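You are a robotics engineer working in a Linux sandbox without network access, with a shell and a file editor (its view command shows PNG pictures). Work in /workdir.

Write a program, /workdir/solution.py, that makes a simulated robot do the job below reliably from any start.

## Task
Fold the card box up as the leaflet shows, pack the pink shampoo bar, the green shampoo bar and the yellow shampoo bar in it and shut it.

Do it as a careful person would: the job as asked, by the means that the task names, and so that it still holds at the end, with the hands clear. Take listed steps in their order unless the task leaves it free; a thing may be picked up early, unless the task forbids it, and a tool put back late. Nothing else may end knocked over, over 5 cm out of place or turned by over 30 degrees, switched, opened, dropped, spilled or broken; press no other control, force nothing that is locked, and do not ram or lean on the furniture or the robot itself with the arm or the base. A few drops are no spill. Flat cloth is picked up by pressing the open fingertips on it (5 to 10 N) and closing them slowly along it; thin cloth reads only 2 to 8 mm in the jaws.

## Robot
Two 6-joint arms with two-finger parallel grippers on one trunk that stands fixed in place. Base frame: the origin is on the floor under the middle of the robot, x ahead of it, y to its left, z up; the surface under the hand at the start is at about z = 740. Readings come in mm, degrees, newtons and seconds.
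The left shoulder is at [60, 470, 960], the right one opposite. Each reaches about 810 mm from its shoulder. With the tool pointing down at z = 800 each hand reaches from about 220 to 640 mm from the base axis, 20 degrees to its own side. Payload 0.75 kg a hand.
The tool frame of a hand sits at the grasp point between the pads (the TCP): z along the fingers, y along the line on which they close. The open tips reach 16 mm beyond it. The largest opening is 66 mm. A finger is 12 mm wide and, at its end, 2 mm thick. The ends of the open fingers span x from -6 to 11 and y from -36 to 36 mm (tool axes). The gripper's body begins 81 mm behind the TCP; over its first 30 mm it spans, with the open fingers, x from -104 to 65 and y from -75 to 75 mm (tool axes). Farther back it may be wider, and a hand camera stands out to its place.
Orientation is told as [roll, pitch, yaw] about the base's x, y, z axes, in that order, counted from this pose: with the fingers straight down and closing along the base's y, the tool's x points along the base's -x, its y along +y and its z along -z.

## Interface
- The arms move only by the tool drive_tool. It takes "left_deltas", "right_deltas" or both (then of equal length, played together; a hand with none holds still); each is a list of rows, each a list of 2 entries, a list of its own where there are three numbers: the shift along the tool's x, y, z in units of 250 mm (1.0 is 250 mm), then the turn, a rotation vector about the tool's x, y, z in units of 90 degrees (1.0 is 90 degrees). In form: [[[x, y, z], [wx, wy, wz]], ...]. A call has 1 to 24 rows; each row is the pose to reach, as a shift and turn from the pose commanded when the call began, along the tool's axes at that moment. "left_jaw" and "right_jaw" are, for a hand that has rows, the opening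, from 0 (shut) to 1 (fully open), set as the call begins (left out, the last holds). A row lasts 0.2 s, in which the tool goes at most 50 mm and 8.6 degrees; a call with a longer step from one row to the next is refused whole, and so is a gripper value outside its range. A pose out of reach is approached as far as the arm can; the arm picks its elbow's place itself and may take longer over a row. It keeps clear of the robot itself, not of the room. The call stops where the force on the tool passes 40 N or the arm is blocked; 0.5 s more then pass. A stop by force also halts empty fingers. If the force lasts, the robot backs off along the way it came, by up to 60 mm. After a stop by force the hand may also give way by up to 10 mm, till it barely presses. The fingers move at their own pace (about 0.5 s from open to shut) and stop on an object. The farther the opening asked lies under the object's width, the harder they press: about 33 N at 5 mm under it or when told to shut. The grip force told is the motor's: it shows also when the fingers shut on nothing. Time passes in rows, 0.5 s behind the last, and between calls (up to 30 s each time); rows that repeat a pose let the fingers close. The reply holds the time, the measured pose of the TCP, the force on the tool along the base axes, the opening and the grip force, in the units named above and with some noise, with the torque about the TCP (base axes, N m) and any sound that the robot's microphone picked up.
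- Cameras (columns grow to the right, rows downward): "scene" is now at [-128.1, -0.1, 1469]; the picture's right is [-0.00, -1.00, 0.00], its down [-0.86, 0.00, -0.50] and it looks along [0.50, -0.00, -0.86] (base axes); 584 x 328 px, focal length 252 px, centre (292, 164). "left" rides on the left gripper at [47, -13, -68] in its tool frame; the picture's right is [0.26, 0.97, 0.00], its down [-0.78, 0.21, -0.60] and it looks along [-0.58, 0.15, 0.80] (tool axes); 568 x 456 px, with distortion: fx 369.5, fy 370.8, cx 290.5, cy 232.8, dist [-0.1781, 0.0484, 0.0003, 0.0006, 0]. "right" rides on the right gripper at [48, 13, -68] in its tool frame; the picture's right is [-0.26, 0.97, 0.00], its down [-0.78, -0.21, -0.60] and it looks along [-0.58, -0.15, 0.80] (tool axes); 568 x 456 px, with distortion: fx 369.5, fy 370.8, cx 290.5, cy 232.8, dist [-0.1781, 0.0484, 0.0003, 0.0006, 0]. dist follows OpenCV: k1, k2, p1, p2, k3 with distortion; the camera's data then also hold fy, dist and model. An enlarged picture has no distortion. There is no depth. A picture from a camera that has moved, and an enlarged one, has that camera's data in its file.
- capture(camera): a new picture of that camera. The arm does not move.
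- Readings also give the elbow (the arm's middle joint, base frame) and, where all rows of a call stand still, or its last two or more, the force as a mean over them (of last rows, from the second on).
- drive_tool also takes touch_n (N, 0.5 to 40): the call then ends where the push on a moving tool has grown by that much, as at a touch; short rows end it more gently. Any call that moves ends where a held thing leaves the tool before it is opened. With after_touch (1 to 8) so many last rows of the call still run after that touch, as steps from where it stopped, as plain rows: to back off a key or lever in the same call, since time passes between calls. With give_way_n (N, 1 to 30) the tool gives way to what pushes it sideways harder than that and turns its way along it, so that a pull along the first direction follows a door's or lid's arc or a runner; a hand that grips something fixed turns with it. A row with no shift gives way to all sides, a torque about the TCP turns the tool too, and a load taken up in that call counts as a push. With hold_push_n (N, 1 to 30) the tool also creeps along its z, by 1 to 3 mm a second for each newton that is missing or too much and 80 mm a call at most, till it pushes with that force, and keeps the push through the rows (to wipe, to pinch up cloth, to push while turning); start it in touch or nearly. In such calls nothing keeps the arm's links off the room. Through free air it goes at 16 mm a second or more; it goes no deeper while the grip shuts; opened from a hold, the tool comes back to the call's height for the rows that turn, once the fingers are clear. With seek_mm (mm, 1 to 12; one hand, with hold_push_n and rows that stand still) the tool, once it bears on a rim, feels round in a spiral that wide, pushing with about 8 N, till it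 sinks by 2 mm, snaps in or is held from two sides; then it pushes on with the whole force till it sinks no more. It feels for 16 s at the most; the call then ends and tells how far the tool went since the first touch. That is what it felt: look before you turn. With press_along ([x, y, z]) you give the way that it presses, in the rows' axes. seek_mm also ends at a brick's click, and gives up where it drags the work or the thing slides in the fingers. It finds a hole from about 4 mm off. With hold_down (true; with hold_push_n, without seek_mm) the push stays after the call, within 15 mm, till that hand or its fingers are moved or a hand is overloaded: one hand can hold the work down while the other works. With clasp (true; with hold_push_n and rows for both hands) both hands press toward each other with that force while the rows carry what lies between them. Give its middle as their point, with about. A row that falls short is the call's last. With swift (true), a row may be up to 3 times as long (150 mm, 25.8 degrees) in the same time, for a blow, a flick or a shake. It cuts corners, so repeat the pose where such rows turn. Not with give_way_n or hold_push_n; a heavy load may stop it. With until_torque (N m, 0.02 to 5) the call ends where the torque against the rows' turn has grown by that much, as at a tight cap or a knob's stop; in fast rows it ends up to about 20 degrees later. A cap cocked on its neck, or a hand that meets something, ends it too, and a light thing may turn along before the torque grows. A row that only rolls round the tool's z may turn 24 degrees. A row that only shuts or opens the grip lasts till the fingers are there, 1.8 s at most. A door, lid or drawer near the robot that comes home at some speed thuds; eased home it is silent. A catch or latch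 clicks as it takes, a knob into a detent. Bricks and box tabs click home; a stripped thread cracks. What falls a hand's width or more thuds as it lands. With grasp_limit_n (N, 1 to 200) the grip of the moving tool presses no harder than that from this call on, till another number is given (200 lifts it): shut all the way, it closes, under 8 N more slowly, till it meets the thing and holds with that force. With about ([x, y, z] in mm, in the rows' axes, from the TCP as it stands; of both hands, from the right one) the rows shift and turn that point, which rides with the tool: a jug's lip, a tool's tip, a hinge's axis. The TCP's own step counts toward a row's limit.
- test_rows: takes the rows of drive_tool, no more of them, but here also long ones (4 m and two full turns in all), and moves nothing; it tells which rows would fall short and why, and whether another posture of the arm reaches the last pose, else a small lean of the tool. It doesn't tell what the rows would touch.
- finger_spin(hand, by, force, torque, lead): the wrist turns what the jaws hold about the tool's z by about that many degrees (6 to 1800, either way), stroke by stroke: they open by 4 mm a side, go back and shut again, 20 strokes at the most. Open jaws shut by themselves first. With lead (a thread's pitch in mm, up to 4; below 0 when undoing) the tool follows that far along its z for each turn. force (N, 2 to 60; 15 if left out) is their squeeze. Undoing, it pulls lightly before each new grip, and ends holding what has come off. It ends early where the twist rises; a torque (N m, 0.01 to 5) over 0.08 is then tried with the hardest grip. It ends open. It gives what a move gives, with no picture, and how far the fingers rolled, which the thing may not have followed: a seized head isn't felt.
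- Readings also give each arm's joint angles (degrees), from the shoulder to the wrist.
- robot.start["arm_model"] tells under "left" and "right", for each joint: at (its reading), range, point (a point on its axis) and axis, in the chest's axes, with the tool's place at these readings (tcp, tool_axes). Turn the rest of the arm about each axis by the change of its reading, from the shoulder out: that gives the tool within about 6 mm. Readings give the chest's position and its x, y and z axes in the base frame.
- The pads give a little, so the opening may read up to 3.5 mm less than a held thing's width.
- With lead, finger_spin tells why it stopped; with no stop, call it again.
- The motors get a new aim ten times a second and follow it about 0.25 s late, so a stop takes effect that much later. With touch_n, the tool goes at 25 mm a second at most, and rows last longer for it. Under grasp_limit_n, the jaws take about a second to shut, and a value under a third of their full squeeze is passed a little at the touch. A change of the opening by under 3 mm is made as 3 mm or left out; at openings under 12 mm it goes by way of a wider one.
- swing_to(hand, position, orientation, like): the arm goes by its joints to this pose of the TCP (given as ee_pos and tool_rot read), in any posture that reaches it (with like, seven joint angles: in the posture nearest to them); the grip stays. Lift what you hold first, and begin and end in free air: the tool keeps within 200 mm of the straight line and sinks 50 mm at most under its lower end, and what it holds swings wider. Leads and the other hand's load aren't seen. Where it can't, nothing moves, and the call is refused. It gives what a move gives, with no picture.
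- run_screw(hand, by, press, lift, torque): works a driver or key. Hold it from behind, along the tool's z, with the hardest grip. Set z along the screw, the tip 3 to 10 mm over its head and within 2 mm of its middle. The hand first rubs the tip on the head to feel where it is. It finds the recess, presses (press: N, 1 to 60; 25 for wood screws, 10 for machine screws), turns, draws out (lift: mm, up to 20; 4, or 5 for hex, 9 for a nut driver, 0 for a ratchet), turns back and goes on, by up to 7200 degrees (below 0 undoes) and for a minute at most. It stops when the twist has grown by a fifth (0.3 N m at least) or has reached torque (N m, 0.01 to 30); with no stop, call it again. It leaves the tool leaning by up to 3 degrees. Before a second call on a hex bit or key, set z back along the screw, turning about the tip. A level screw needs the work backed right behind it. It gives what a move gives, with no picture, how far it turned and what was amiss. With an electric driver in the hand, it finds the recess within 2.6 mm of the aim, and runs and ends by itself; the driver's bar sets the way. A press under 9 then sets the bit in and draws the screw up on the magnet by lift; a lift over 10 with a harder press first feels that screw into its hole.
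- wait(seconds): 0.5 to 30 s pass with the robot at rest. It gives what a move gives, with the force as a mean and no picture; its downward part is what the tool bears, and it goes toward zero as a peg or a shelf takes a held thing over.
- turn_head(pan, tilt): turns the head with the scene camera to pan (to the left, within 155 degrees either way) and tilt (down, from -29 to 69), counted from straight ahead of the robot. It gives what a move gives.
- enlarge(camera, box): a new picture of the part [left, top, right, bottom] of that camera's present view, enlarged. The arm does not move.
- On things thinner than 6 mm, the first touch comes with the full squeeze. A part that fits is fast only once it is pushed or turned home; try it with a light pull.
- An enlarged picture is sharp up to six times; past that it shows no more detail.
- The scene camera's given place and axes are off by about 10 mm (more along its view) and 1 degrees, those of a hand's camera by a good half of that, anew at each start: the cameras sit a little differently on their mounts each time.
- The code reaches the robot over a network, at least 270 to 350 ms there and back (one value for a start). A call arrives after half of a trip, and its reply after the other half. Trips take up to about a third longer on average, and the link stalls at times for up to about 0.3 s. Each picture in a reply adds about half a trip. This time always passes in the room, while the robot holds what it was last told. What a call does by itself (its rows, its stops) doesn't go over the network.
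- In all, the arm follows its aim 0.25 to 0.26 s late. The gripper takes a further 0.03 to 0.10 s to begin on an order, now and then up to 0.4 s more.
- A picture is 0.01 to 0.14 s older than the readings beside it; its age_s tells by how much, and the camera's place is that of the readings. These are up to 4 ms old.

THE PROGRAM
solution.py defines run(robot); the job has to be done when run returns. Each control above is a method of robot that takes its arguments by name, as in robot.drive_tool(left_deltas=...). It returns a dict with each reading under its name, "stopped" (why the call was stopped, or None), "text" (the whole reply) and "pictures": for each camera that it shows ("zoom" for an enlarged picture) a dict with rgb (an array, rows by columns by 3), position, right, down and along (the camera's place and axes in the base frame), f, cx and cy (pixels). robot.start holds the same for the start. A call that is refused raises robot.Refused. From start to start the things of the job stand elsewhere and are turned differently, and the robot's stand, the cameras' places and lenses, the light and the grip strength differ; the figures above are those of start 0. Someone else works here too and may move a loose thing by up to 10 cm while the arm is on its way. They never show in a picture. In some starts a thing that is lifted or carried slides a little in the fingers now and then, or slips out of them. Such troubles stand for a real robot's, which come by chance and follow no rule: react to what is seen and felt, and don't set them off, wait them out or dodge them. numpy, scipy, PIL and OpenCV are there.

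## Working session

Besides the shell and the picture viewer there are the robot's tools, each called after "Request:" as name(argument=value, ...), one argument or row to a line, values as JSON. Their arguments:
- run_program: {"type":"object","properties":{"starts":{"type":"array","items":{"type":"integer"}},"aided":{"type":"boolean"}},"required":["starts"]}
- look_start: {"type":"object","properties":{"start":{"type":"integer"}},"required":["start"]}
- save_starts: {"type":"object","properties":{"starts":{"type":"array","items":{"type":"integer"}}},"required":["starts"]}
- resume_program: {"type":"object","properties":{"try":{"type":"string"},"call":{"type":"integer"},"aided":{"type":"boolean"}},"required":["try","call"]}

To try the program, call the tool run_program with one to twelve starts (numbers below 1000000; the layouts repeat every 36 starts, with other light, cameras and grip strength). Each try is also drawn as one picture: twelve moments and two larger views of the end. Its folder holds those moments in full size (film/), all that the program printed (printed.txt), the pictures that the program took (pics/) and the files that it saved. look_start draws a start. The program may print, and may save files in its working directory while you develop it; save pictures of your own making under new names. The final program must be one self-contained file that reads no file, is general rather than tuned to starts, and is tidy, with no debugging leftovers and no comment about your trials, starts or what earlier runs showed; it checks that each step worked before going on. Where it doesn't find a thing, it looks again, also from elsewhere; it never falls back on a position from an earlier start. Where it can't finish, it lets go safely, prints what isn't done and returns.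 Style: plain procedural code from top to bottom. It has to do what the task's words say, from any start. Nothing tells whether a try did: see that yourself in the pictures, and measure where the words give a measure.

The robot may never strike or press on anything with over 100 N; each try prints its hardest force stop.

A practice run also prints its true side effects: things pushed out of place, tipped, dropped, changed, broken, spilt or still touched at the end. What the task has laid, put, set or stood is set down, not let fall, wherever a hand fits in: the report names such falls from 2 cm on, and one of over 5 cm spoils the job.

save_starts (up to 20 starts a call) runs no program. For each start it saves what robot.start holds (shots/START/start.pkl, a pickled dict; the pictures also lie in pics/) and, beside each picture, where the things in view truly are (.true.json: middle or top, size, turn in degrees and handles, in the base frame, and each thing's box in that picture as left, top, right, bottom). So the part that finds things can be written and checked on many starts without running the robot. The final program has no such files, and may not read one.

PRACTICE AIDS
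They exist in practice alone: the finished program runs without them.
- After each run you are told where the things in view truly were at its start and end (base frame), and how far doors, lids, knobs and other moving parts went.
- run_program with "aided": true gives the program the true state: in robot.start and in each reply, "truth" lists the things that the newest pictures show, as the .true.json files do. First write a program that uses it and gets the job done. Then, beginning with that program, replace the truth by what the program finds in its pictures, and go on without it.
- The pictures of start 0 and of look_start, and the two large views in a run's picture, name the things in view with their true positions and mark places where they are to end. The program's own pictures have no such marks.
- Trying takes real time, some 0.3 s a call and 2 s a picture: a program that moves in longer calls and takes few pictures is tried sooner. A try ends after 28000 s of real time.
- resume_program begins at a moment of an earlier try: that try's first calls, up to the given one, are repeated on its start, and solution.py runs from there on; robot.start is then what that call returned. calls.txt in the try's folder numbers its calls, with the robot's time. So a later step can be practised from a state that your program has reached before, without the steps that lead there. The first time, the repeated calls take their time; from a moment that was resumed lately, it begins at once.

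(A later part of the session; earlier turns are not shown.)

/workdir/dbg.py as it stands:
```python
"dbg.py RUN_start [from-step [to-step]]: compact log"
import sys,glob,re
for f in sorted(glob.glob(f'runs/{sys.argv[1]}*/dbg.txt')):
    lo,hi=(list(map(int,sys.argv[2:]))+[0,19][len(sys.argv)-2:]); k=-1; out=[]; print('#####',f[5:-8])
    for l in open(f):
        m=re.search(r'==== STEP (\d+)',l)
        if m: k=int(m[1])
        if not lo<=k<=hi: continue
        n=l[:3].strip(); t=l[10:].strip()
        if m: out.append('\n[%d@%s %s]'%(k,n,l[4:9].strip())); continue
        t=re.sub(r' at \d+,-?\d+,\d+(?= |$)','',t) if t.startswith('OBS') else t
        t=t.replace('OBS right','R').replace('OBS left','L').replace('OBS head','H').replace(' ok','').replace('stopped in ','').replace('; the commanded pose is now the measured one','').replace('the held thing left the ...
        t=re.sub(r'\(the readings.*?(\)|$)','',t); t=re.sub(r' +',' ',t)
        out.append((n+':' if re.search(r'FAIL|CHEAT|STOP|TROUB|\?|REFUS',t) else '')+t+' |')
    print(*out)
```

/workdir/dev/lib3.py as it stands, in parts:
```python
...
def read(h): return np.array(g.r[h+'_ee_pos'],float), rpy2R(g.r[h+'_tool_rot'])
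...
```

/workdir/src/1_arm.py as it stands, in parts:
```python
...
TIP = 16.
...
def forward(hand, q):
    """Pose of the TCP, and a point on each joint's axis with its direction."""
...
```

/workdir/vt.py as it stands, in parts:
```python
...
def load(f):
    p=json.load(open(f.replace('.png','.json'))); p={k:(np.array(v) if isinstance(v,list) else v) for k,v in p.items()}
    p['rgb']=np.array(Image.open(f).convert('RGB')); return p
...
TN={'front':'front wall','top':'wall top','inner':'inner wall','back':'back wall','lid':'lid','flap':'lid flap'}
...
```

```bash
cd /workdir; export OMP_NUM_THREADS=1 OPENBLAS_NUM_THREADS=1; python3 dbg.py 089_start34 5 8 | cut -c1-1800; cat src/3_look.py
```

```text
##### 089_start34

[5@429 1032s] H -5 -3 0.7 | > carry 180 [350. -90. 740.] | H -3 -2 0.6 | L -4 -2 0.6 | > stand_front_wall | > roll_over 8.6 | H -3 -3 0.4 F 89/nan T 82/nan I 97/nan | 
[6@474 1133s] H -3 -2 0.5 | > carry 180 [ 370. -120. 740.] | H -4 -2 0.4 | H -4 -2 1.1 w- 11/9 | 511:H -4 -3 1.2 w- 35/38? | 513:R -1 -3 1.5 T 82/72 w- 35/38? | R -1 -4 1.5 w- 36/38 | H -3 -3 0.8 w- 95/95 | 
[7@536 1283s] H -4 -3 0.8 | > carry 180 [410. -90. 740.] | H -3 -4 0.7 | H -3 -4 0.9 w+ 21/24 | H -3 -4 1.0 w+ 44/60 | H -3 -4 0.7 w+ 92/93 | 
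[8@595 1420s] H -3 -4 0.7 | > carry 180 [ 380. -110. 740.] | H -3 -3 1.4 | 620:H -4 -3 1.6 P 9/24? | 622:R -2 -4 2.1 I 97/56 P 9/24? | 624:R -1 -5 1.8 I 97/56 P 9/24? | 638:H -3 -3 0.7 P 32/43? | 640:R -1 -4 1.0 I 97/56 P 33/43? | R -1 -4 0.9 I 97/56 P 34/43 | H -4 -3 1.4 P 66/67 |


# ---------------------------------------------------------------- looking

LENS = {'left': (vec(47, -13, -68), unit((-.58, .15, .8))), 'right': (vec(48, 13, -68), unit((-.58, -.15, .8)))}
PLATE = [(1, 0, 0, 180), (0, 0, 1, 836), (0, 0, -1, -810)]
OUTLINE = np.array([(u, v, CARD) for *_, outline in PANELS.values() for u, v in outline])
OUTLINE_PANEL = np.array([k for k, (*_, outline) in enumerate(PANELS.values()) for _ in outline])


def spread(place=(0, 0, 0), camera=(0, 0, 0, 0, 0, 0), creases=0):
    return np.r_[place, camera, 0, np.zeros(len(NAMES) - 1) + creases]


def corners(p, yaw):
    """All corners of the box as it is folded now, were it to stand at this place."""
    return p + placed(folded(box.angle), OUTLINE_PANEL, OUTLINE) @ rot(UP * yaw).T


def scene_picture(points, margin):
    """An enlarged picture from the head that shows these points and a margin round them."""
    around = [points + vec(x, y, 0) * margin for x in (-1, 1) for y in (-1, 1)]
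    pixels = project(rig.scene, rig.scene_pose, np.vstack(around))
    size = vec(*rig.scene['rgb'].shape[1::-1])
    half = size / 2 * min(1, (np.ptp(pixels, axis=0) / size).max())
    middle = np.clip((pixels.min(0) + pixels.max(0)) / 2, half, size - half)
    reply = call('enlarge', camera='scene', box=[int(x) for x in np.r_[middle - half, middle + half]])
    return prepare(reply['pictures']['zoom'], [(rig.scene_pose, PLATE)])


def finger(side, opening):
    """A finger's wedge in the tool frame, a little enlarged."""
    return [(0, 0, 1, TIP + 1), (1, 0, .3, 11.5), (-1, 0, .3, 11.5),
            (0, -side, -.1, -opening / 2), (0, side, .45, opening / 2 + 10.5)]


def hand_picture(hand):
    """A picture from a hand, with the joint readings and the camera's told place on the gripper."""
    picture = call('capture', camera=hand)['pictures'][hand]
    (p, R), (at, facing), arm = read_pose(hand), camera_of(picture), arms[hand]
    picture = {**picture, 'hand': hand, 'joints': read_joints(hand), 'mount': ((at - p) @ R, R.T @ facing)}
    mount = (picture['mount'][0] + arm.mount[:3], rot(arm.mount[3:]) @ picture['mount'][1])
    return prepare(picture, [(hand_camera(picture, arm.offset, arm.mount), PLATE)]
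                   + [(mount, finger(side, width(hand))) for side in (1, -1)])


def hand_camera(picture, offset, mount):
    p, R = forward(picture['hand'], picture['joints'] + offset)[:2]
    at, facing = picture['mount']
    return p + R @ (at + mount[:3]), R @ rot(mount[3:]) @ facing


def view_of(hand, target, R, distance):
    """The pose from which the hand's camera looks straight at a target."""
    at, along = LENS[hand]
    return target - R @ (at + along * distance), R


def find_blank():
    """Find the flat blank anywhere before the robot, from the head alone."""
    for pan, tilt in ((0, 58), (-15, 52), (15, 64)):
        call('turn_head', pan=pan, tilt=tilt)
        rig.scene = call('capture', camera='scene')['pictures']['scene']
        rig.scene_pose = camera_of(rig.scene)
        box.p = vec(380, -130, TABLE)
        picture = scene_picture(box.p + np.array([(0, 250, 0), (0, -300, 0)]), 260)
        box.p, box.yaw = search(picture, rig.scene_pose, 260, np.arange(0, 360, 3.), cell=4.)
        fit = blank_from_head()
        if fit:
            return fit
    raise Trouble('the blank was not found')


def blank_from_head():
    """Fit the flat blank and the head's camera to each other."""
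    picture = scene_picture(corners(box.p, box.yaw), 25)
    places = [search(picture, rig.scene_pose, 24, box.yaw + np.arange(-4, 4.1)), (box.p, box.yaw)]
    fits = [refine(picture, rig.scene_pose, *place, box.angle, spread((30, 30, 3), (15, 15, 15, 1, 1, 1)))
            for place in places]
    fit = max(filter(None, fits), key=lambda fit: fit.quality, default=None)
    if not fit or fit.quality < .55:
        return None
    box.p, box.yaw = fit.p, fit.yaw
    place_head(fit)
    return fit


def place_head(fit):
    R = rot(UP * box.yaw)
    rig.scene_pose = (box.p + R @ fit.eye[0], R @ fit.eye[1])


def calibration_views(hand, count=11):
    """Safe and well spread poses from which the hand's camera sees the blank."""
    chance, views = np.random.default_rng(0), []
    for _ in range(20000):
        target = on_box(chance.uniform(-80, 80), chance.uniform(-110, 200), 0)
        tipped = rot(rot(UP * chance.uniform(0, 360)) @ (chance.uniform(0, 45), 0, 0))
        p, R = view_of(hand, target, tipped @ rot(UP * chance.uniform(0, 360)) @ DOWN, chance.uniform(190, 270))
        if (R @ LENS[hand][1])[2] < -.72 and p[2] > TABLE + 100 and 280 < p[0] < 480 and leeway(hand, p, R) > 10:
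            q = inverse(hand, p, R)
            if q[2] > 25 and abs(q[3]) < 80 and q[4] > 25 and abs(q[5]) < 150:
                views.append((q[5], (p, R)))
        if len(views) == count:
            break
    return [view for _, view in sorted(views, key=lambda view: view[0])]


def sighting(picture, reach):
    """Where a hand's camera stood relative to the blank, and the weight of that measurement."""
    arm = arms[picture['hand']]
    camera = hand_camera(picture, arm.offset, arm.mount)
    p, yaw = search(picture, camera, reach, box.yaw + np.linspace(-1, 1, 11) * reach / 6)
    fit = refine(picture, in_box_frame(camera, p, yaw), np.zeros(3), 0, box.angle,
                 spread(camera=(30, 30, 30, 6, 6, 6)), reaches=(14, 10, 6, 4, 3, 3))
    if not fit or fit.quality < .55:
        return None
    doubt = np.linalg.inv(fit.information) + np.diag([.4, .4, .4, .01, .01, .01])
    return picture, fit.eye, np.linalg.cholesky(np.linalg.inv(doubt)).T


def fit_arms(sightings):
    """The joint offsets, camera mounts and place of the blank that explain all sightings."""
    usual = np.r_[np.tile([3] * 6 + [5] * 3 + [.8] * 3, 2), 40, 40, 4]

    def misfit(x):
        errors = [x / usual]
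        for picture, eye, weight in sightings:
            own = x[:24].reshape(2, 2, 6)[HANDS.index(picture['hand'])]
            at, facing = in_box_frame(hand_camera(picture, *own), box.p + vec(*x[24:26], 0), box.yaw + x[26])
            errors.append(weight @ np.r_[at - eye[0], rotvec(facing @ eye[1].T)])
        return np.concatenate(errors)

    x = np.zeros(27)
    for loss in ('soft_l1', 'cauchy'):
        x = least_squares(misfit, x, loss=loss, f_scale=2.5, x_scale=usual, max_nfev=25).x
    for hand, own in zip(HANDS, x[:24].reshape(2, 2, 6)):
        arms[hand].offset, arms[hand].mount = own
    errors = np.linalg.norm(misfit(x)[27:].reshape(-1, 6), axis=1)
    box.p, box.yaw = box.p + vec(*x[24:26], 0), box.yaw + x[26]
    return errors


def calibrate():
    """Measure both arms and all three cameras against the flat blank."""
    for _ in range(3):
        before = find_blank()
        pictures = []
        for hand in HANDS:
            for view in calibration_views(hand):
                travel(hand, view, hold=1)
                pictures.append(hand_picture(hand))
            park(hand)
        after = blank_from_head()
        if not after or np.linalg.norm(after.eye[1].T @ after.eye[0] - before.eye[1].T @ before.eye[0]) > 6:
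            continue
        for reach in (60, 20):
            sightings = list(filter(None, (sighting(picture, reach) for picture in pictures)))
            errors = fit_arms(sightings)
        good = [picture['hand'] for (picture, _, _), error in zip(sightings, errors) if error < 8]
        for hand in HANDS:
            restart(hand, arms[hand].sent)
        if min(good.count(hand) for hand in HANDS) >= 6:
            place_head(after)
            return
    raise Trouble('the arms could not be measured against the blank')


def expect(options):
    """Note that some creases may have turned, to one of these sets of angles."""
    box.unsure = {names: guess for names, guess in box.unsure.items() if not set(names) & set(options[0])}
    box.unsure[tuple(options[0])] = SimpleNamespace(options=options, scores=0, doubt=np.inf)


def sweep(name, low, high):
    return [{name: angle} for angle in np.arange(low, high + 1., 2)]


def doubted():
    return [name for names in box.unsure for name in names]


def observe(picture, camera, places, place_spread, camera_spread):
    """Update the box from a picture, if it shows it well.  What several pictures show of a doubted
    crease adds up, and its angle is taken from the one that shows it best."""
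    bent = hanging_on(doubted() + [name for name in NAMES if abs(box.angle[name]) > 5])
    loose = np.array([name in bent for name in NAMES[1:]])
    fits = [refine(picture, camera, *place, box.angle, spread(place_spread, camera_spread, 1.5 * loose), doubted())
            for place in places]
    fit = max(filter(None, fits), key=lambda fit: fit.quality, default=None)
    if not fit or fit.quality < .45:
        return False
    angle, scores = dict(fit.angle), {}
    for names, guess in sorted(box.unsure.items(), key=lambda item: NAMES.index(item[0][0])):
        scores[names] = guess.scores + supports(picture, fit.eye, angle, guess.options)
        angle.update(guess.options[scores[names].argmax()])
    fit = refine(picture, camera, fit.p, fit.yaw, angle, spread(place_spread, camera_spread, 3 * loose), (), (4, 3, 3))
    if not fit or fit.doubt[:2].max() > 2:
        return False
    box.p, box.yaw = fit.p, fit.yaw
    for names, guess in list(box.unsure.items()):
        doubt, guess.scores = fit.doubt[9 + NAMES.index(names[0])], scores[names]
        if doubt < guess.doubt or abs(angle[names[0]] - box.angle[names[0]]) > 8:
            box.angle.update({name: fit.angle[name] for name in names})
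            guess.doubt = doubt
        totals = np.array([list(shape.values()) for shape in guess.options]).cumsum(1)[:, [0, -1]]
        rivals = np.abs(totals - totals[guess.scores.argmax()]).max(1) > 14
        if guess.scores.max() > guess.scores[rivals].max(initial=0) + 2 and guess.doubt < 1.2:
            del box.unsure[names]
    return True


def glance(hand, target, R, distance):
    return look_from(hand, view_of(hand, target, R, distance)[0], R)


def look_from(hand, p, R):
    """A picture from a hand, and its camera; from higher up or nearer the shoulder if need be."""
    p = vec(*p[:2], max(p[2], TABLE + 105))
    inward = unit((SHOULDER[hand] - p) * (1, 1, 0))
    views = [(p + inward * back + (out, 0, 0), R) for back in range(0, 121, 20) for out in (0, 40)]
    travel(hand, next((view for view in views if comfortable(hand, *view)), views[0]), jaw=OPEN, hold=1)
    return look_now(hand)


def look_now(hand):
    picture = hand_picture(hand)
    return picture, hand_camera(picture, arms[hand].offset, arms[hand].mount)


def seen_from_head(reach, turn):
    picture = scene_picture(corners(box.p, box.yaw), reach)
    yaws = box.yaw + np.arange(-turn, turn + 1, 2.)
    places = [search(picture, rig.scene_pose, reach, yaws, skip) for skip in {(), tuple(doubted())}]
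    return observe(picture, rig.scene_pose, places + [(box.p, box.yaw)], (8, 8, 3), (.5, .5, .5, .02, .02, .02))


def seen_from_hand(hand, target, R):
    return observe(*glance(hand, on_box(*target), R, 270), [(box.p, box.yaw)], (2.5, 2.5, 1), (.01, .01, 1.5, .3, .3, .01))


def look(*views):
    """Find the box from the head, farther afield if it is not where it was.  Creases that the head
    cannot make out are looked at with the right hand: from these views first, then from others."""
    park('right')
    if not (seen_from_head(20, 8) or seen_from_head(130, 30) or seen_from_head(160, 120)):
        raise Trouble('the box is not seen as it should be')
    for target, R in views or [((0, 0, 20), rot(UP * turn) @ DOWN) for turn in (90, 10)]:
        if box.unsure:
            seen_from_hand('right', target, R)
    box.unsure = {}
    park('right')
```

```bash
cd /workdir; export OMP_NUM_THREADS=1 OPENBLAS_NUM_THREADS=1; python3 mv.py 089_start34 445 530 F T I box | cut -c1-150; ls runs/089_start34; grep -n -i -E "click|heard" runs/089_start34/*.txt | head -20
```

```text
445 l stand_front:1371 tip   13 -153  79.4 err  -2  -2  0.0 w 33.8 f  0 F 0 T 67 I 1 box 4 2 -1 t0
446 l stand_front:1372 tip   14 -127  25.8 err  -1  -1  2.3 w 33.8 f  0 F 0 T 67 I 1 box 4 2 -1 t0
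447 l stand_front:1373 tip   13 -126  25.9 err  -2  -0  2.4 w  1.9 f 24 F -0 T 67 I 0 box 4 2 -1 t0
448 l stand_front:1374 tip   14 -103  60.1 err  -1  -3  2.8 w  1.9 f 24 F 37 T 60 I -1 box 4 2 -1 t2
449 l stand_front:1376 tip   13 -119  40.1 err  -2  -1 -0.6 w  1.9 f 23 F 16 T 66 I -0 box 4 2 -1 t0
450 l stand_front:1377 tip   14 -120  39.0 err  -1  -2 -1.7 w 65.6 f  0 F 16 T 66 I -0 box 4 2 -1 t0
451 l stand_front:1382 tip   12  -81  24.0 err  -3  -0 -1.3 w 65.6 f  0 F 16 T 66 I -0 box 4 2 -1 t0
452 l stand_front:1384 tip   12  -50  54.0 err  -3  -3 -0.8 w 65.9 f  1 F 82 T 66 I -0 box 5 3 -1 t1
453 l stand_front:1391 tip   14  -47  55.6 err  -1  -0  0.7 w 65.9 f  0 F 88 T 66 I -0 box 5 3 -1 t0
454 l roll_over:1398   tip   14  -50  61.3 err  -1   2  2.1 w 65.9 f  1 F 91 T 66 I -0 box 5 3 -1 t0
455 l roll_over:1399   tip   15  -55  57.7 err  -0   2  5.2 w 49.0 f  2 F 91 T 66 I -0 box 5 4 -1 t0
456 l roll_over:1404   tip   15  -52  47.5 err  -0   2  4.2 w 44.6 f  2 F 91 T 72 I 2 box 5 4 -1 t0
457 l roll_over:1404   tip   14  -51  38.2 err  -1   2 -0.1 w 41.8 f  0 F 91 T 90 I 4 box 5 4 -1 t0
458 l roll_over:1404   tip   14  -53  31.1 err  -1   1 -2.2 w 37.8 f  0 F 91 T 98 I 13 box 5 4 -1 t0
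459 l roll_over:1406   tip   17  -56  15.2 err   2  -2 -11.4 w 38.2 f  1 F 91 T 99 I 41 box 5 4 -1 t0
460 l roll_over:1408   tip   18  -59   8.1 err   3   4 -5.0 w 27.5 f  7 F 90 T 98 I 57 box 5 4 -1 t0
461 l roll_over:1410   tip   18  -60   8.0 err   3   4 -0.3 w 25.4 f 20 F 89 T 96 I 62 box 5 4 -1 t0
462 l roll_over:1413   tip   17  -61  11.0 err   2   2  0.2 w 21.4 f 20 F 89 T 93 I 67 box 5 3 -1 t0
463 l roll_over:1414   tip   15  -61  10.9 err   0   2  2.8 w 21.6 f 20 F 89 T 86 I 76 box 3 5 -1 t0
464 l roll_over:1413   tip   15  -65  12.8 err   0  -0  2.4 w 10.6 f 21 F 90 T 70 I 109 box 3 5 -1 t0
465 l roll_over:1414   tip   15  -66  11.4 err   0  -1  3.2 w 10.1 f 20 F 90 T 69 I 110 box 3 5 -1 t0
466 l roll_over:1418   tip   16  -70  15.5 err   1  -4 -1.7 w 22.2 f  0 F 90 T 70 I 108 box 3 5 -1 t0
467 l roll_over:1418   tip   13  -65  15.8 err  -2  -3 -1.4 w 50.2 f  0 F 90 T 70 I 108 box 3 5 -1 t0
468 l roll_over:1419   tip   16  -63  83.7 err   1  -2 -0.6 w 50.2 f  0 F 90 T 70 I 108 box 3 4 -1 t0
469 l roll_front:1446  tip    7  -51 223.9 err   0  -3 -2.3 w 50.2 f  0 F 90 T 70 I 108 box 3 4 -1 t0
470 l roll_front:1446  tip   37 -558 275.5 err  -0   2  1.5 w 65.9 f  0 F 90 T 70 I 108 box 3 4 -1 t0
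471 r roll_front:1447  tip  -17   42  94.5 err  -2  -0 -0.6 w  0.0 f 19 F 90 T 70 I 108 box 4 6 -1 t0
472 r look:925         tip  -33   33 208.2 err  -4   0  0.9 w  0.0 f 19 F 90 T 70 I 108 box 4 6 -1 t0
473 r look:925         tip   45  382 275.6 err  -1   2  1.6 w 65.8 f  0 F nan T nan I nan box 4 6 -1 t0
476 r carry:1090       tip  -98   29  87.0 err   2  -1  0.6 w 35.8 f  0 F 90 T 70 I 108 box 3 2 -0 t0
477 r carry:1091       tip  -97   30  30.4 err   1   0  0.9 w 35.8 f  0 F 90 T 70 I 108 box 3 2 -0 t0
478 r carry:1092       tip  -96   30  29.4 err   2  -0 -0.1 w  1.9 f 24 F 90 T 70 I 108 box 3 2 -0 t0
479 r carry:1095       tip -116   56  30.1 err  -0  -1  0.6 w  1.9 f 24 F 90 T 70 I 107 box -17 29 -0 t0
480 r carry:1097       tip  -99   30  30.4 err  -1   0  0.9 w 30.1 f  0 F 90 T 70 I 107 box 1 2 0 t0
481 r carry:1098       tip  -98   32  99.6 err   1   2 -0.8 w 30.1 f  0 F 90 T 70 I 107 box 1 2 0 t0
482 r look:925         tip -110   24 229.7 err  -1   2  0.2 w 30.1 f  0 F 90 T 70 I 107 box 1 2 0 t0
483 r look:925         tip   63  348 275.4 err   3  -2  1.4 w 65.9 f  0 F nan T nan I nan box 1 2 0 t0
485 r stroke:1154      tip -104  198  71.3 err   1   2  0.2 w 65.9 f  0 F nan T 70 I 107 box 4 2 -0 t0
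486 r feel_level:1134  tip -104  197   9.9 err   1   1 -0.2 w 65.9 f  0 F nan T nan I 107 box 4 2 -0 t0
487 r feel_level:1135  tip -105  196   5.6 err   0  -0  1.4 w 65.1 f  0 F nan T nan I 107 box 4 2 -0 t0
488 r feel_level:1137  tip -105  196   4.1 err  -0  -0 -0.3 w 65.3 f  0 F nan T nan I 107 box 4 2 -0 t0
489 r feel_level:1141  tip -105  196   3.4 err  -0  -0  0.1 w 65.8 f  0 F nan T nan I 107 box 4 2 -0 t0
490 r stroke:1166      tip  -99  196   3.1 err   1   0 -0.3 w 54.6 f  7 F nan T nan I 106 box 4 2 -0 t0
491 r stroke:1178      tip  -89  195  14.7 err   4  -1 -1.4 w 39.5 f  0 F nan T nan I 106 box 4 2 -0 t0
493 r stroke:1189      tip  -90  195  15.2 err   1  -1  0.5 w 42.1 f  0 F nan T nan I 105 box 4 2 -0 t0
494 r stroke:1189      tip  -93  195  18.2 err   3  -1  0.7 w 53.1 f  0 F nan T nan I 105 box 6 2 -1 t0
495 r stroke:1189      tip  -98  195  21.1 err   4  -1  0.7 w 65.1 f  0 F nan T nan I 105 box 6 2 -1 t0
496 r stroke:1190      tip -112  195  69.1 err   1  -1 -0.9 w 65.9 f  0 F nan T 70 I 105 box 7 3 -1 t0
497 r look:925         tip -136  189 185.5 err  -1   0  1.0 w 65.9 f  0 F nan T 70 I nan box 7 3 -1 t0
498 r look:925         tip   67  348 276.5 err   1  -1  2.5 w 65.9 f  0 F nan T nan I nan box 7 3 -1 t0
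500 r stroke:1160      tip  -98  196  70.8 err   1  -0  0.2 w 65.9 f  0 F nan T nan I 105 box 4 2 -1 t0
501 r stroke:1161      tip  -97  195   9.8 err   2  -1  0.2 w 65.9 f  0 F nan T nan I 105 box 4 2 -1 t0
502 r stroke:1164      tip  -96  196   4.7 err   2  -0  1.1 w 65.8 f  0 F nan T nan I 105 box 4 2 -1 t0
503 r stroke:1166      tip  -94  196   4.5 err   2  -0 -0.2 w 62.9 f  7 F nan T nan I 104 box 4 2 -1 t0
504 r stroke:1178      tip  -83  195  20.5 err   0  -1  1.9 w 49.9 f  7 F nan T nan I 103 box 3 1 -1 t0
506 r stroke:1189      tip  -84  195  20.8 err   1  -1  0.7 w 52.2 f  0 F nan T nan I 102 box 4 2 -1 t0
507 r stroke:1189      tip  -88  195  24.3 err   2  -1  0.7 w 64.3 f  0 F nan T nan I 102 box 4 2 -1 t0
508 r stroke:1190      tip -102  196  69.4 err   2   0 -0.6 w 65.9 f  0 F nan T 72 I 101 box 5 3 -2 t0
509 r look:925         tip -126  189 184.9 err   0   1  3.6 w 65.9 f  0 F nan T 72 I nan box 5 3 -2 t0
510 r look:925         tip   63  349 275.4 err   2   0  1.4 w 65.9 f  0 F nan T nan I nan box 5 3 -2 t0
512 r look_from:902    tip  -76  306 146.6 err   1   0 -0.5 w 65.9 f  0 F nan T 72 I nan box 4 3 -1 t0
514 r look_from:902    tip -134  307 146.7 err   1   0 -0.5 w 65.9 f  0 F nan T nan I nan box 1 3 -2 t0
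516 r look:932         tip   54  349 275.7 err   2  -2  1.7 w 65.9 f  0 F nan T nan I nan box 1 4 -1 t0
517 r stroke:1160      tip  -95  196  70.0 err  -1   0 -0.6 w 65.9 f  0 F nan T nan I 101 box 1 4 -1 t0
518 r stroke:1161      tip  -94  197   8.9 err   1   1 -0.7 w 65.9 f  0 F nan T nan I 101 box 1 4 -1 t0
519 r stroke:1164      tip  -95  198   4.9 err  -0   2  1.3 w 65.3 f  0 F nan T nan I 101 box 1 4 -1 t0
520 r stroke:1166      tip  -89  198   4.3 err   1   2 -0.5 w 54.4 f  6 F nan T nan I 100 box 1 4 -1 t0
521 r stroke:1178      tip  -73  196  13.1 err   3   0 -1.5 w 26.9 f  0 F nan T nan I 99 box 1 4 -1 t0
522 r stroke:1184      tip  -70  196  10.8 err   1   0  0.1 w 18.4 f  0 F nan T nan I 99 box 1 4 -1 t0
523 r stroke:1184      tip  -68  196   9.0 err   0   0  0.1 w 13.0 f  0 F nan T nan I 99 box 1 4 -1 t0
524 r stroke:1184      tip  -67  196   8.2 err  -0   0  1.0 w  9.4 f 13 F nan T nan I 98 box 1 4 -1 t0
525 r stroke:1184      tip  -67  196   8.3 err  -2   0  2.5 w  9.4 f 13 F nan T nan I 98 box 1 4 -1 t0
527 r stroke:1189      tip  -67  196   8.9 err   1   0  0.7 w 12.2 f  0 F nan T nan I 57 box 2 4 -1 t0
528 r stroke:1189      tip  -70  196  12.1 err   2  -0  0.8 w 23.2 f  0 F nan T nan I 57 box 3 4 -1 t0
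529 r stroke:1189      tip  -74  196  14.8 err   2   0  0.5 w 33.3 f  0 F nan T nan I 57 box 3 4 -1 t0
530 r stroke:1189      tip  -78  196  18.1 err   2   0  0.6 w 43.5 f  0 F nan T nan I 57 box 3 4 -1 t0
calls.txt
dbg.txt
film
film.png
log.pkl
pics
printed.txt
solution.py
```

```bash
cd /workdir; cat src/dev.py
```

```text
# ================= development only
import pickle, copy, base64, zlib, traceback
np.set_printoptions(precision=1,suppress=True,linewidth=200)
D=SimpleNamespace(n=0,log=[],T={},fresh={},bars=[],out=[],cheat=False,resume=None,last=99,tries=3)
TN={'front':'front wall','top':'wall top','inner':'inner wall','back':'back wall','lid':'lid','flap':'lid flap'}
SN={'front':'F','top':'T','inner':'I','back':'B','lid':'L','flap':'P'}
for _s,_n in ((1,'right'),(-1,'left')):
    TN.update({('side',_s):_n+' side',('wing',_s):_n+' lid wing',('front ear',_s):_n+' front ear',('back ear',_s):_n+' back ear'})
    SN.update({(k,_s):v+'+-'[_s<0] for k,v in (('side','s'),('wing','w'),('front ear','f'),('back ear','b'))})
def dp(*a): D.out.append('%3d %4.0fs '%(D.n,rig.reading.get('t',0))+' '.join(('%.1f'%x if isinstance(x,float) else str(x)) for x in a))
def _truth(r):
    if r.get('truth'):
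        D.fresh={t['name'].replace('card box ',''):t for t in r['truth']}; D.T.update(D.fresh)
        D.bars=[t for t in r['truth'] if t['name']=='shampoo bar']
def _state(): return copy.deepcopy(dict(box=vars(box),arms={h:vars(a) for h,a in arms.items()},scene_pose=rig.scene_pose,job=vars(job),rig={k:v for k,v in vars(rig).items() if k not in('robot','reading','scene')},
    scene=rig.scene and {k:(v.shape if k=='rgb' else v) for k,v in rig.scene.items()}))
def _reading(): return {k:v for k,v in rig.reading.items() if k not in('pictures','text','truth','arm_model')}
_call=call
def call(control,**a):
    D.n+=1
    try: r=_call(control,**a)
    except Trouble as e:
        D.n-=1; dp('REFUSED',str(e)[:150]); raise
    _truth(r)
    if r.get('stopped'): dp('   STOP',r['stopped'][:110])
    for l in r['text'].splitlines():
        if 'heard' in l: dp('   SOUND',l[:80])
    if control in('capture','enlarge'):
        D.log.append(dict(kind='pic',n=D.n,cam=a['camera'] if control=='capture' else 'zoom',state=_state(),T=copy.deepcopy(D.T),fresh=list(D.fresh),bars=D.bars,reading=_reading()))
    return r
_drive=drive
def drive(hand,path,**k):
    _drive(hand,path,**k); a=arms[hand]
    fr=traceback.extract_stack(limit=6)[:-1]; who=next((f'{f.name}:{f.lineno}' for f in fr[::-1] if f.name not in('go','drive','grip','rise','press','travel','park')),'')
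    D.log.append(dict(kind='move',n=D.n,who=who,hand=hand,sent=a.sent,aim=a.aim,q=a.q,way=a.way,read=read_joints(hand),offset=a.offset,push=path[-1][2] if len(path[-1])>2 else k.get('push',NO_PUSH),w=width(hand),f=rig.reading[hand+'_finger_force'],F=rig.reading[hand+'_contact_force'],t=rig.reading['t'],now={n:t.get('now') for n,t in D.fresh.items() if 'now' in t},box=D.T.get('card box'),bars=D.bars,est=(box.p,box.yaw),jaw=k.get('jaw')))
def tnow(n): return D.fresh.get(TN[n],{}).get('now',np.nan)
_observe=observe
def observe(picture,*a):
    D.log[-1]['observe']=copy.deepcopy(a); doubted=[n for o in box.unsure for n in o]
    ok=_observe(picture,*a); b=D.T.get('card box'); left=[n for o in box.unsure for n in o]
    s='OBS %s %s'%(picture.get('hand','head'),'ok' if ok else 'FAIL')
    if b:
        e=(box.p-b['centre'])@rot(UP*box.yaw); s+=' %.0f %.0f %.1f at %d,%d,%d'%(e[0],e[1],wrap(box.yaw-b['yaw']),*b['centre'][:2],b['yaw']%360)
        for n in NAMES[1:]:
            t=tnow(n)
            if n in doubted or abs(t-box.angle[n])>4: s+=' %s %.0f/%.0f'%(SN[n],box.angle[n],t)+'?'*(n in left)
        if D.cheat:
            for n in NAMES[1:]:
                if abs(tnow(n)-box.angle[n])>6 and n not in left: box.angle[n]=tnow(n); s+=' CHEAT'+SN[n]
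            if ok and np.hypot(*e[:2])>12: box.p,box.yaw=vec(*b['centre'][:2],TABLE),b['yaw']; ok=True; s+=' CHEAT'
    else: s+=' at %d,%d,%d'%(*box.p[:2],box.yaw%360)+''.join(' %s %.0f'%(SN[n],box.angle[n])+'?'*(n in left) for n in doubted)
    dp(s); return ok
_find_bar=find_bar
def find_bar(picture,camera,colour,foot=None):
    D.log[-1].setdefault('find',[]).append((camera,colour,foot)); b=_find_bar(picture,camera,colour,foot)
    s='BAR %s %s'%(picture.get('hand','head'),colour)
    if b:
        s+=' at %d,%d,%d e%.1f'%(*b.p,b.error)
        if D.bars: t=min(D.bars,key=lambda t:np.linalg.norm(b.p-t['centre'])); s+=' off %s %.0f tilt %s'%((b.p+11*UP-t['centre']).round(),(b.yaw-t['yaw']+45)%90-45,t.get('tilt'))
    dp(s); return b
_cif=colour_in_fingers
def colour_in_fingers(view,colour):
    m=_cif(view,colour)
    if traceback.extract_stack(limit=2)[0].name=='check_hold': dp('HOLD %.2f of %d, now %d'%(m[D.seen].sum()/max(1,D.seen.sum()),D.seen.sum(),m.sum()))
    else: D.seen=m
    return m
def _mark(name):
    f=globals()[name]
    def g(*a,**k):
        dp('>',name,*[x for x in a if isinstance(x,(int,float,str)) or isinstance(x,tuple) and isinstance(x[0],str)]+[x for x in a if isinstance(x,np.ndarray) and x.shape==(3,)]); return f(*a,**k)
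    globals()[name]=g
for _n in 'shove drag carry turn_ear stand_front_wall roll_over pin_front take_bar place_bar put_back let_go'.split(): _mark(_n)
def _wrap(k,what,step):
    def g():
        D.log.append(dict(kind='step',k=k,n=D.n,state=_state(),reading=_reading(),T=copy.deepcopy(D.T))); dp('==== STEP',k,what)
        try: step()
        except Trouble as e:
            dp('TROUBLE',e,[f'{f.name}:{f.lineno}' for f in traceback.extract_tb(e.__traceback__)[1:]]); D.tries-=1
            if D.tries<=0: raise SystemExit
            raise
    return what,g
_run=run; _S=list(STEPS)
def run(robot):
    _truth(robot.start); first=0
    if D.resume:
        e=pickle.loads(zlib.decompress(base64.b64decode(D.resume))); st=e['state']; first,D.n=e['k'],e['n']
        vars(box).update(st['box']); vars(job).update(st['job']); vars(rig).update(st['rig'])
        rig.scene={k:(np.zeros(v,np.uint8) if k=='rgb' else v) for k,v in st['scene'].items()}
        for h in HANDS: vars(arms[h]).update(st['arms'][h])
        robot.start.update({k:v for k,v in e['reading'].items() if k not in robot.start}); D.T={**e['T'],**D.T}
    STEPS[:]=[_wrap(max(0,k-1),*s) for k,s in enumerate(STEPS) if first<=max(0,k-1)<=D.last]
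    try: _run(robot)
    except SystemExit: print('gave up (dev)')
    except Exception: dp(traceback.format_exc()[-900:]); print('EXCEPTION',traceback.format_exc()[-300:])
    finally:
        D.log.append(dict(kind='step',k=min(D.last,len(_S)-2)+1,n=D.n,state=_state(),reading=_reading(),T=copy.deepcopy(D.T)))
        dp('END',' '.join('%s %.0f'%(SN[n],D.T.get(TN[n],{}).get('now',np.nan)) for n in NAMES[1:]))
        pickle.dump(D.log,open('log.pkl','wb')); open('dbg.txt','w').write('\n'.join(D.out)+'\n')
```

```bash
cd /workdir; export OMP_NUM_THREADS=1 OPENBLAS_NUM_THREADS=1; cat > t30.py <<'EOF'
"t30.py RUN...: roll_over summary"
from vt import *
for pre in sys.argv[1:]:
  for d in sorted(glob.glob(f'runs/{pre}*')):
    try: L=pickle.load(open(d+'/log.pkl','rb'))
    except Exception: continue
    txt=open(d+'/dbg.txt').read().splitlines()
    E=[e for e in L if e['kind']=='move' and e['who'].startswith('roll_over')]
    if not E: continue
    n0,n1=E[0]['n'],E[-1]['n']
    snd=[(int(l.split()[0]),l.split('SOUND')[1].count('click')) for l in txt if 'SOUND' in l and n0-10<=int(l.split()[0])<=n1+3]
    s=''
    for e in E[5:]:
        g=lambda n:e['now'].get(TN[n],np.nan)
        p,R=forward(e['hand'],e['read']+e['offset'])[:2]
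        s+=' | %.0f/%.0f w%.0f z%.0f'%(g('top'),g('inner'),e['w'],(p+TIP*R[:,2])[2]-740)+'*'*sum(c for n,c in snd if n==e['n'])
    print(d[5:].ljust(12),s)
EOF
python3 t30.py 089 087 086 085 | cut -c1-260
```

```text
089_start18   | 99/41 w38 z13 | 98/57 w28 z4 | 70/110 w9 z3 | 73/106 w10 z2 | 80/100 w9 z3** | 81/98 w22 z16 | 81/98 w50 z15 | 81/98 w50 z84
089_start19   | 99/40 w39 z14 | 98/58 w27 z4 | 69/110 w10 z3 | 71/108 w10 z2 | 80/100 w9 z3** | 81/98 w22 z16 | 81/98 w50 z17 | 81/98 w50 z84
089_start2    | 99/40 w38 z15 | 98/56 w28 z5 | 92/68 w24 z4 | 70/109 w10 z5 | 82/99 w9 z4** | 82/97 w22 z15 | 82/97 w50 z16 | 82/97 w50 z83
089_start20   | 99/42 w38 z13 | 98/57 w28 z5 | 71/109 w9 z4 | 71/109 w10 z4 | 80/100 w9 z4** | 80/98 w22 z16 | 81/98 w50 z15 | 81/98 w50 z84
089_start22   | 98/38 w39 z11 | 98/51 w32 z5 | 69/105 w14 z5 | 70/109 w10 z6 | 81/100 w9 z7** | 82/97 w22 z20 | 82/97 w50 z27 | 82/97 w50 z95
089_start25   | 99/39 w39 z14 | 98/58 w27 z4 | 72/108 w9 z3 | 72/108 w10 z2 | 81/100 w9 z2** | 81/98 w22 z17 | 81/98 w50 z17 | 81/98 w50 z82
089_start28   | 99/41 w39 z14 | 98/57 w27 z7 | 72/97 w17 z7 | 70/110 w10 z7 | 82/99 w9 z6** | 82/97 w22 z15 | 82/97 w50 z16 | 82/97 w50 z85
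089_start29   | 99/40 w38 z14 | 98/57 w28 z3 | 74/96 w17 z3 | 70/109 w10 z3 | 81/100 w9 z2** | 81/98 w22 z15 | 81/98 w50 z14 | 81/98 w50 z83
089_start32   | 99/40 w38 z14 | 98/58 w27 z4 | 72/109 w9 z3 | 72/107 w10 z3 | 81/100 w9 z2** | 81/98 w22 z17 | 81/98 w50 z17 | 81/98 w50 z83
089_start33   | 99/42 w39 z13 | 98/57 w28 z5 | 70/110 w9 z4 | 69/110 w10 z5 | 81/100 w9 z4** | 81/98 w22 z15 | 81/98 w50 z15 | 81/98 w50 z83
089_start34   | 99/41 w38 z15 | 98/57 w28 z8 | 96/62 w25 z8 | 93/67 w21 z11 | 86/76 w22 z11 | 70/109 w11 z13 | 69/110 w10 z11 | 70/108 w22 z15 | 70/108 w50 z16 | 70/108 w50 z84
089_start5    | 99/43 w38 z14 | 98/58 w27 z5 | 70/110 w9 z5 | 69/110 w10 z4 | 80/100 w9 z4** | 81/98 w22 z15 | 81/98 w50 z15 | 81/98 w50 z84
087_start0    | 99/37 w38 z13 | 98/58 w27 z6 | 71/109 w9 z3 | 71/109 w9 z5 | 80/100 w8 z14** | 81/98 w22 z28 | 81/98 w50 z28 | 81/98 w50 z96
087_start1    | 99/39 w38 z14 | 98/57 w28 z3 | 71/109 w9 z2 | 72/108 w10 z2 | 80/100 w9 z2** | 81/98 w22 z15 | 81/98 w50 z15 | 81/98 w50 z84
087_start12   | 98/44 w39 z9 | 98/54 w30 z4 | 96/62 w25 z4 | 70/106 w11 z5 | 69/108 w11 z3 | 71/108 w10 z3 | 80/100 w9 z4** | 81/98 w22 z14 | 81/98 w50 z14 | 81/98 w50 z82
087_start14   | 99/40 w38 z13 | 98/57 w28 z4 | 70/110 w9 z3 | 71/108 w10 z2 | 80/101 w9 z3** | 80/99 w22 z16 | 80/99 w50 z15 | 80/99 w50 z83
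087_start15   | 99/42 w38 z13 | 98/57 w28 z3 | 97/61 w26 z3 | 94/65 w24 z2 | 89/70 w25 z3 | 74/97 w15 z4 | 71/100 w16 z3 | 72/107 w10 z3 | 80/100 w9 z2** | 81/98 w22 z15 | 81/98 w50 z14 | 81/98 w50 z82
087_start19   | 99/40 w39 z16 | 98/57 w26 z10 | 74/94 w18 z10 | 73/106 w10 z9 | 82/98 w9 z8** | 83/96 w22 z16 | 83/96 w50 z17 | 83/96 w50 z85
087_start22   | 98/40 w38 z10 | 98/51 w32 z5 | 71/109 w9 z4 | 71/109 w9 z7 | 81/100 w8 z13** | 81/98 w22 z27 | 81/98 w50 z27 | 81/98 w50 z96
087_start23   | 99/39 w38 z16 | 98/58 w27 z6 | 69/110 w11 z5 | 70/109 w10 z5 | 81/100 w9 z5** | 81/98 w22 z18 | 81/98 w50 z18 | 81/98 w50 z85
087_start27   | 99/38 w39 z15 | 98/56 w28 z4 | 95/64 w25 z4 | 74/96 w16 z4 | 70/101 w16 z4 | 71/108 w10 z4 | 81/100 w9 z3** | 81/98 w22 z17 | 81/98 w50 z19 | 81/98 w50 z84
087_start29   | 99/38 w38 z14 | 98/57 w27 z7 | 96/62 w25 z7 | 71/109 w9 z8 | 82/98 w9 z7** | 83/96 w22 z16 | 83/96 w50 z15 | 83/96 w50 z83
087_start30   | 98/48 w39 z10 | 98/57 w28 z7 | 71/109 w9 z7 | 72/107 w10 z6 | 78/102 w9 z7 | 81/98 w22 z14** | 81/98 w50 z14 | 81/98 w50 z82
087_start7    | 99/41 w39 z14 | 98/57 w27 z4 | 68/107 w13 z4 | 70/109 w10 z3 | 80/100 w10 z3** | 80/98 w21 z16 | 80/98 w50 z16 | 80/98 w50 z84
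086_start13   | 99/40 w39 z14 | 99/56 w28 z5 | 92/68 w24 z5 | 71/109 w9 z6 | 81/99 w9 z5** | 82/97 w22 z17 | 82/97 w50 z17 | 82/97 w50 z85
086_start14   | 99/38 w38 z15 | 98/56 w28 z4 | 71/109 w9 z3 | 72/107 w10 z3 | 80/101 w9 z3** | 80/99 w22 z15 | 80/99 w50 z16 | 80/99 w50 z84
086_start16   | 99/37 w38 z16 | 98/57 w28 z4 | 69/105 w14 z3 | 71/108 w10 z3 | 81/100 w9 z3** | 81/98 w22 z16 | 81/98 w50 z17 | 81/98 w50 z84
086_start17   | 99/41 w39 z13 | 98/57 w27 z4 | 75/93 w18 z4 | 71/108 w10 z4 | 80/100 w9 z3** | 81/98 w22 z16 | 81/98 w50 z15 | 81/98 w50 z83
086_start18   | 99/37 w38 z16 | 98/57 w28 z8 | 82/82 w21 z8 | 72/108 w10 z9 | 82/99 w9 z8** | 82/97 w22 z18 | 82/97 w50 z18 | 82/97 w50 z86
086_start20   | 99/43 w39 z13 | 98/57 w28 z5 | 71/110 w9 z4 | 70/109 w10 z4 | 79/101 w9 z4** | 80/99 w21 z15 | 80/99 w49 z15 | 80/99 w49 z82
086_start21   | 99/38 w38 z17 | 97/61 w25 z10 | 90/71 w22 z10 | 70/109 w10 z12 | 82/98 w9 z11** | 82/97 w22 z16 | 82/97 w50 z15 | 82/97 w50 z86
086_start24   | 99/32 w38 z18 | 98/56 w27 z6 | 94/65 w24 z6 | 72/101 w13 z8 | 71/110 w9 z6 | 81/98 w22 z18** | 81/98 w50 z18 | 81/98 w50 z85
086_start25   | 99/40 w38 z13 | 98/57 w28 z4 | 69/107 w12 z3 | 70/109 w10 z3 | 80/101 w9 z3** | 80/99 w22 z17 | 80/99 w50 z17 | 80/99 w50 z83
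086_start26   | 99/41 w39 z15 | 98/57 w28 z4 | 72/108 w9 z3 | 72/108 w10 z3 | 80/101 w9 z3** | 80/99 w22 z17 | 80/99 w50 z16 | 80/99 w50 z82
086_start27   | 99/39 w39 z14 | 99/56 w28 z4 | 97/61 w25 z4 | 73/99 w14 z5 | 70/102 w15 z4 | 71/108 w10 z4 | 81/100 w9 z3** | 81/98 w22 z18 | 81/98 w50 z17 | 81/98 w50 z85
086_start35   | 99/41 w39 z14 | 98/58 w27 z4 | 72/108 w9 z3 | 72/107 w10 z3 | 81/100 w9 z3** | 81/98 w22 z16 | 81/98 w50 z16 | 81/98 w50 z85
085_start10   | 99/38 w39 z15 | 98/57 w28 z4 | 97/61 w25 z4 | 94/66 w24 z5 | 91/69 w24 z4 | 80/86 w19 z4 | 76/91 w19 z4 | 75/95 w16 z4 | 70/101 w15 z4 | 72/107 w11 z3 | 80/100 w9 z3** | 81/98 w22 z18 | 81/98 w50 z22 | 81/98 w50 z84
085_start11   | 99/42 w39 z13 | 98/56 w28 z4 | 97/60 w26 z4 | 70/108 w10 z5 | 73/107 w9 z4 | 82/98 w22 z14** | 82/98 w50 z16 | 82/98 w50 z82
085_start17   | 98/43 w38 z11 | 98/54 w30 z5 | 72/108 w9 z4 | 72/107 w10 z3 | 80/101 w9 z4** | 80/99 w22 z13 | 80/99 w50 z19 | 80/99 w50 z80
085_start2    | 99/42 w38 z13 | 98/56 w28 z4 | 95/64 w24 z4 | 70/107 w12 z4 | 69/108 w12 z4 | 70/109 w10 z3 | 80/101 w10 z4** | 80/99 w22 z19 | 80/99 w50 z19 | 80/99 w50 z83
085_start28   | 99/39 w39 z15 | 98/60 w28 z10 | 69/104 w13 z10 | 69/111 w10 z10 | 82/99 w9 z9** | 82/97 w22 z9 | 82/97 w50 z18 | 82/97 w50 z84
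085_start3    | 99/44 w39 z13 | 98/57 w27 z4 | 72/108 w9 z4 | 72/107 w10 z3 | 80/100 w9 z4** | 80/99 w22 z15 | 80/99 w50 z20 | 80/99 w50 z85
085_start31   | 99/42 w39 z15 | 98/58 w27 z5 | 74/96 w17 z4 | 72/107 w10 z4 | 80/101 w9 z4** | 80/99 w22 z17 | 80/99 w50 z18 | 80/99 w50 z83
085_start4    | 99/40 w38 z13 | 98/56 w28 z4 | 83/81 w22 z4 | 72/108 w10 z4 | 81/100 w9 z3** | 81/98 w22 z16 | 81/98 w50 z17 | 81/98 w50 z83
085_start5    | 99/43 w38 z14 | 98/57 w27 z9 | 77/88 w19 z9 | 69/110 w10 z9 | 82/98 w9 z8** | 82/97 w22 z16 | 82/97 w50 z19 | 82/97 w50 z85
085_start6    | 99/41 w38 z13 | 98/57 w27 z7 | 71/110 w9 z6 | 70/109 w10 z5 | 82/99 w9 z5** | 82/98 w22 z10
085_start8    | 99/42 w38 z13 | 98/58 w27 z4 | 68/109 w11 z4 | 70/109 w10 z3 | 79/101 w9 z4** | 80/99 w21 z16 | 80/99 w50 z19 | 80/99 w50 z84
085_start9    | 99/41 w38 z13 | 98/57 w28 z6 | 96/61 w25 z6 | 94/65 w22 z9 | 68/34 w66 z62 | 68/34 w48 z59 | 68/34 w45 z44 | 74/34 w41 z34 | 84/42 w38 z25 | 96/50 w38 z9 | 97/61 w26 z2 | 90/72 w23 z2 | 71/109 w10 z3 | 81/99 w9 z1** | 81/98 w22 z14 | 81/98 w50 
```

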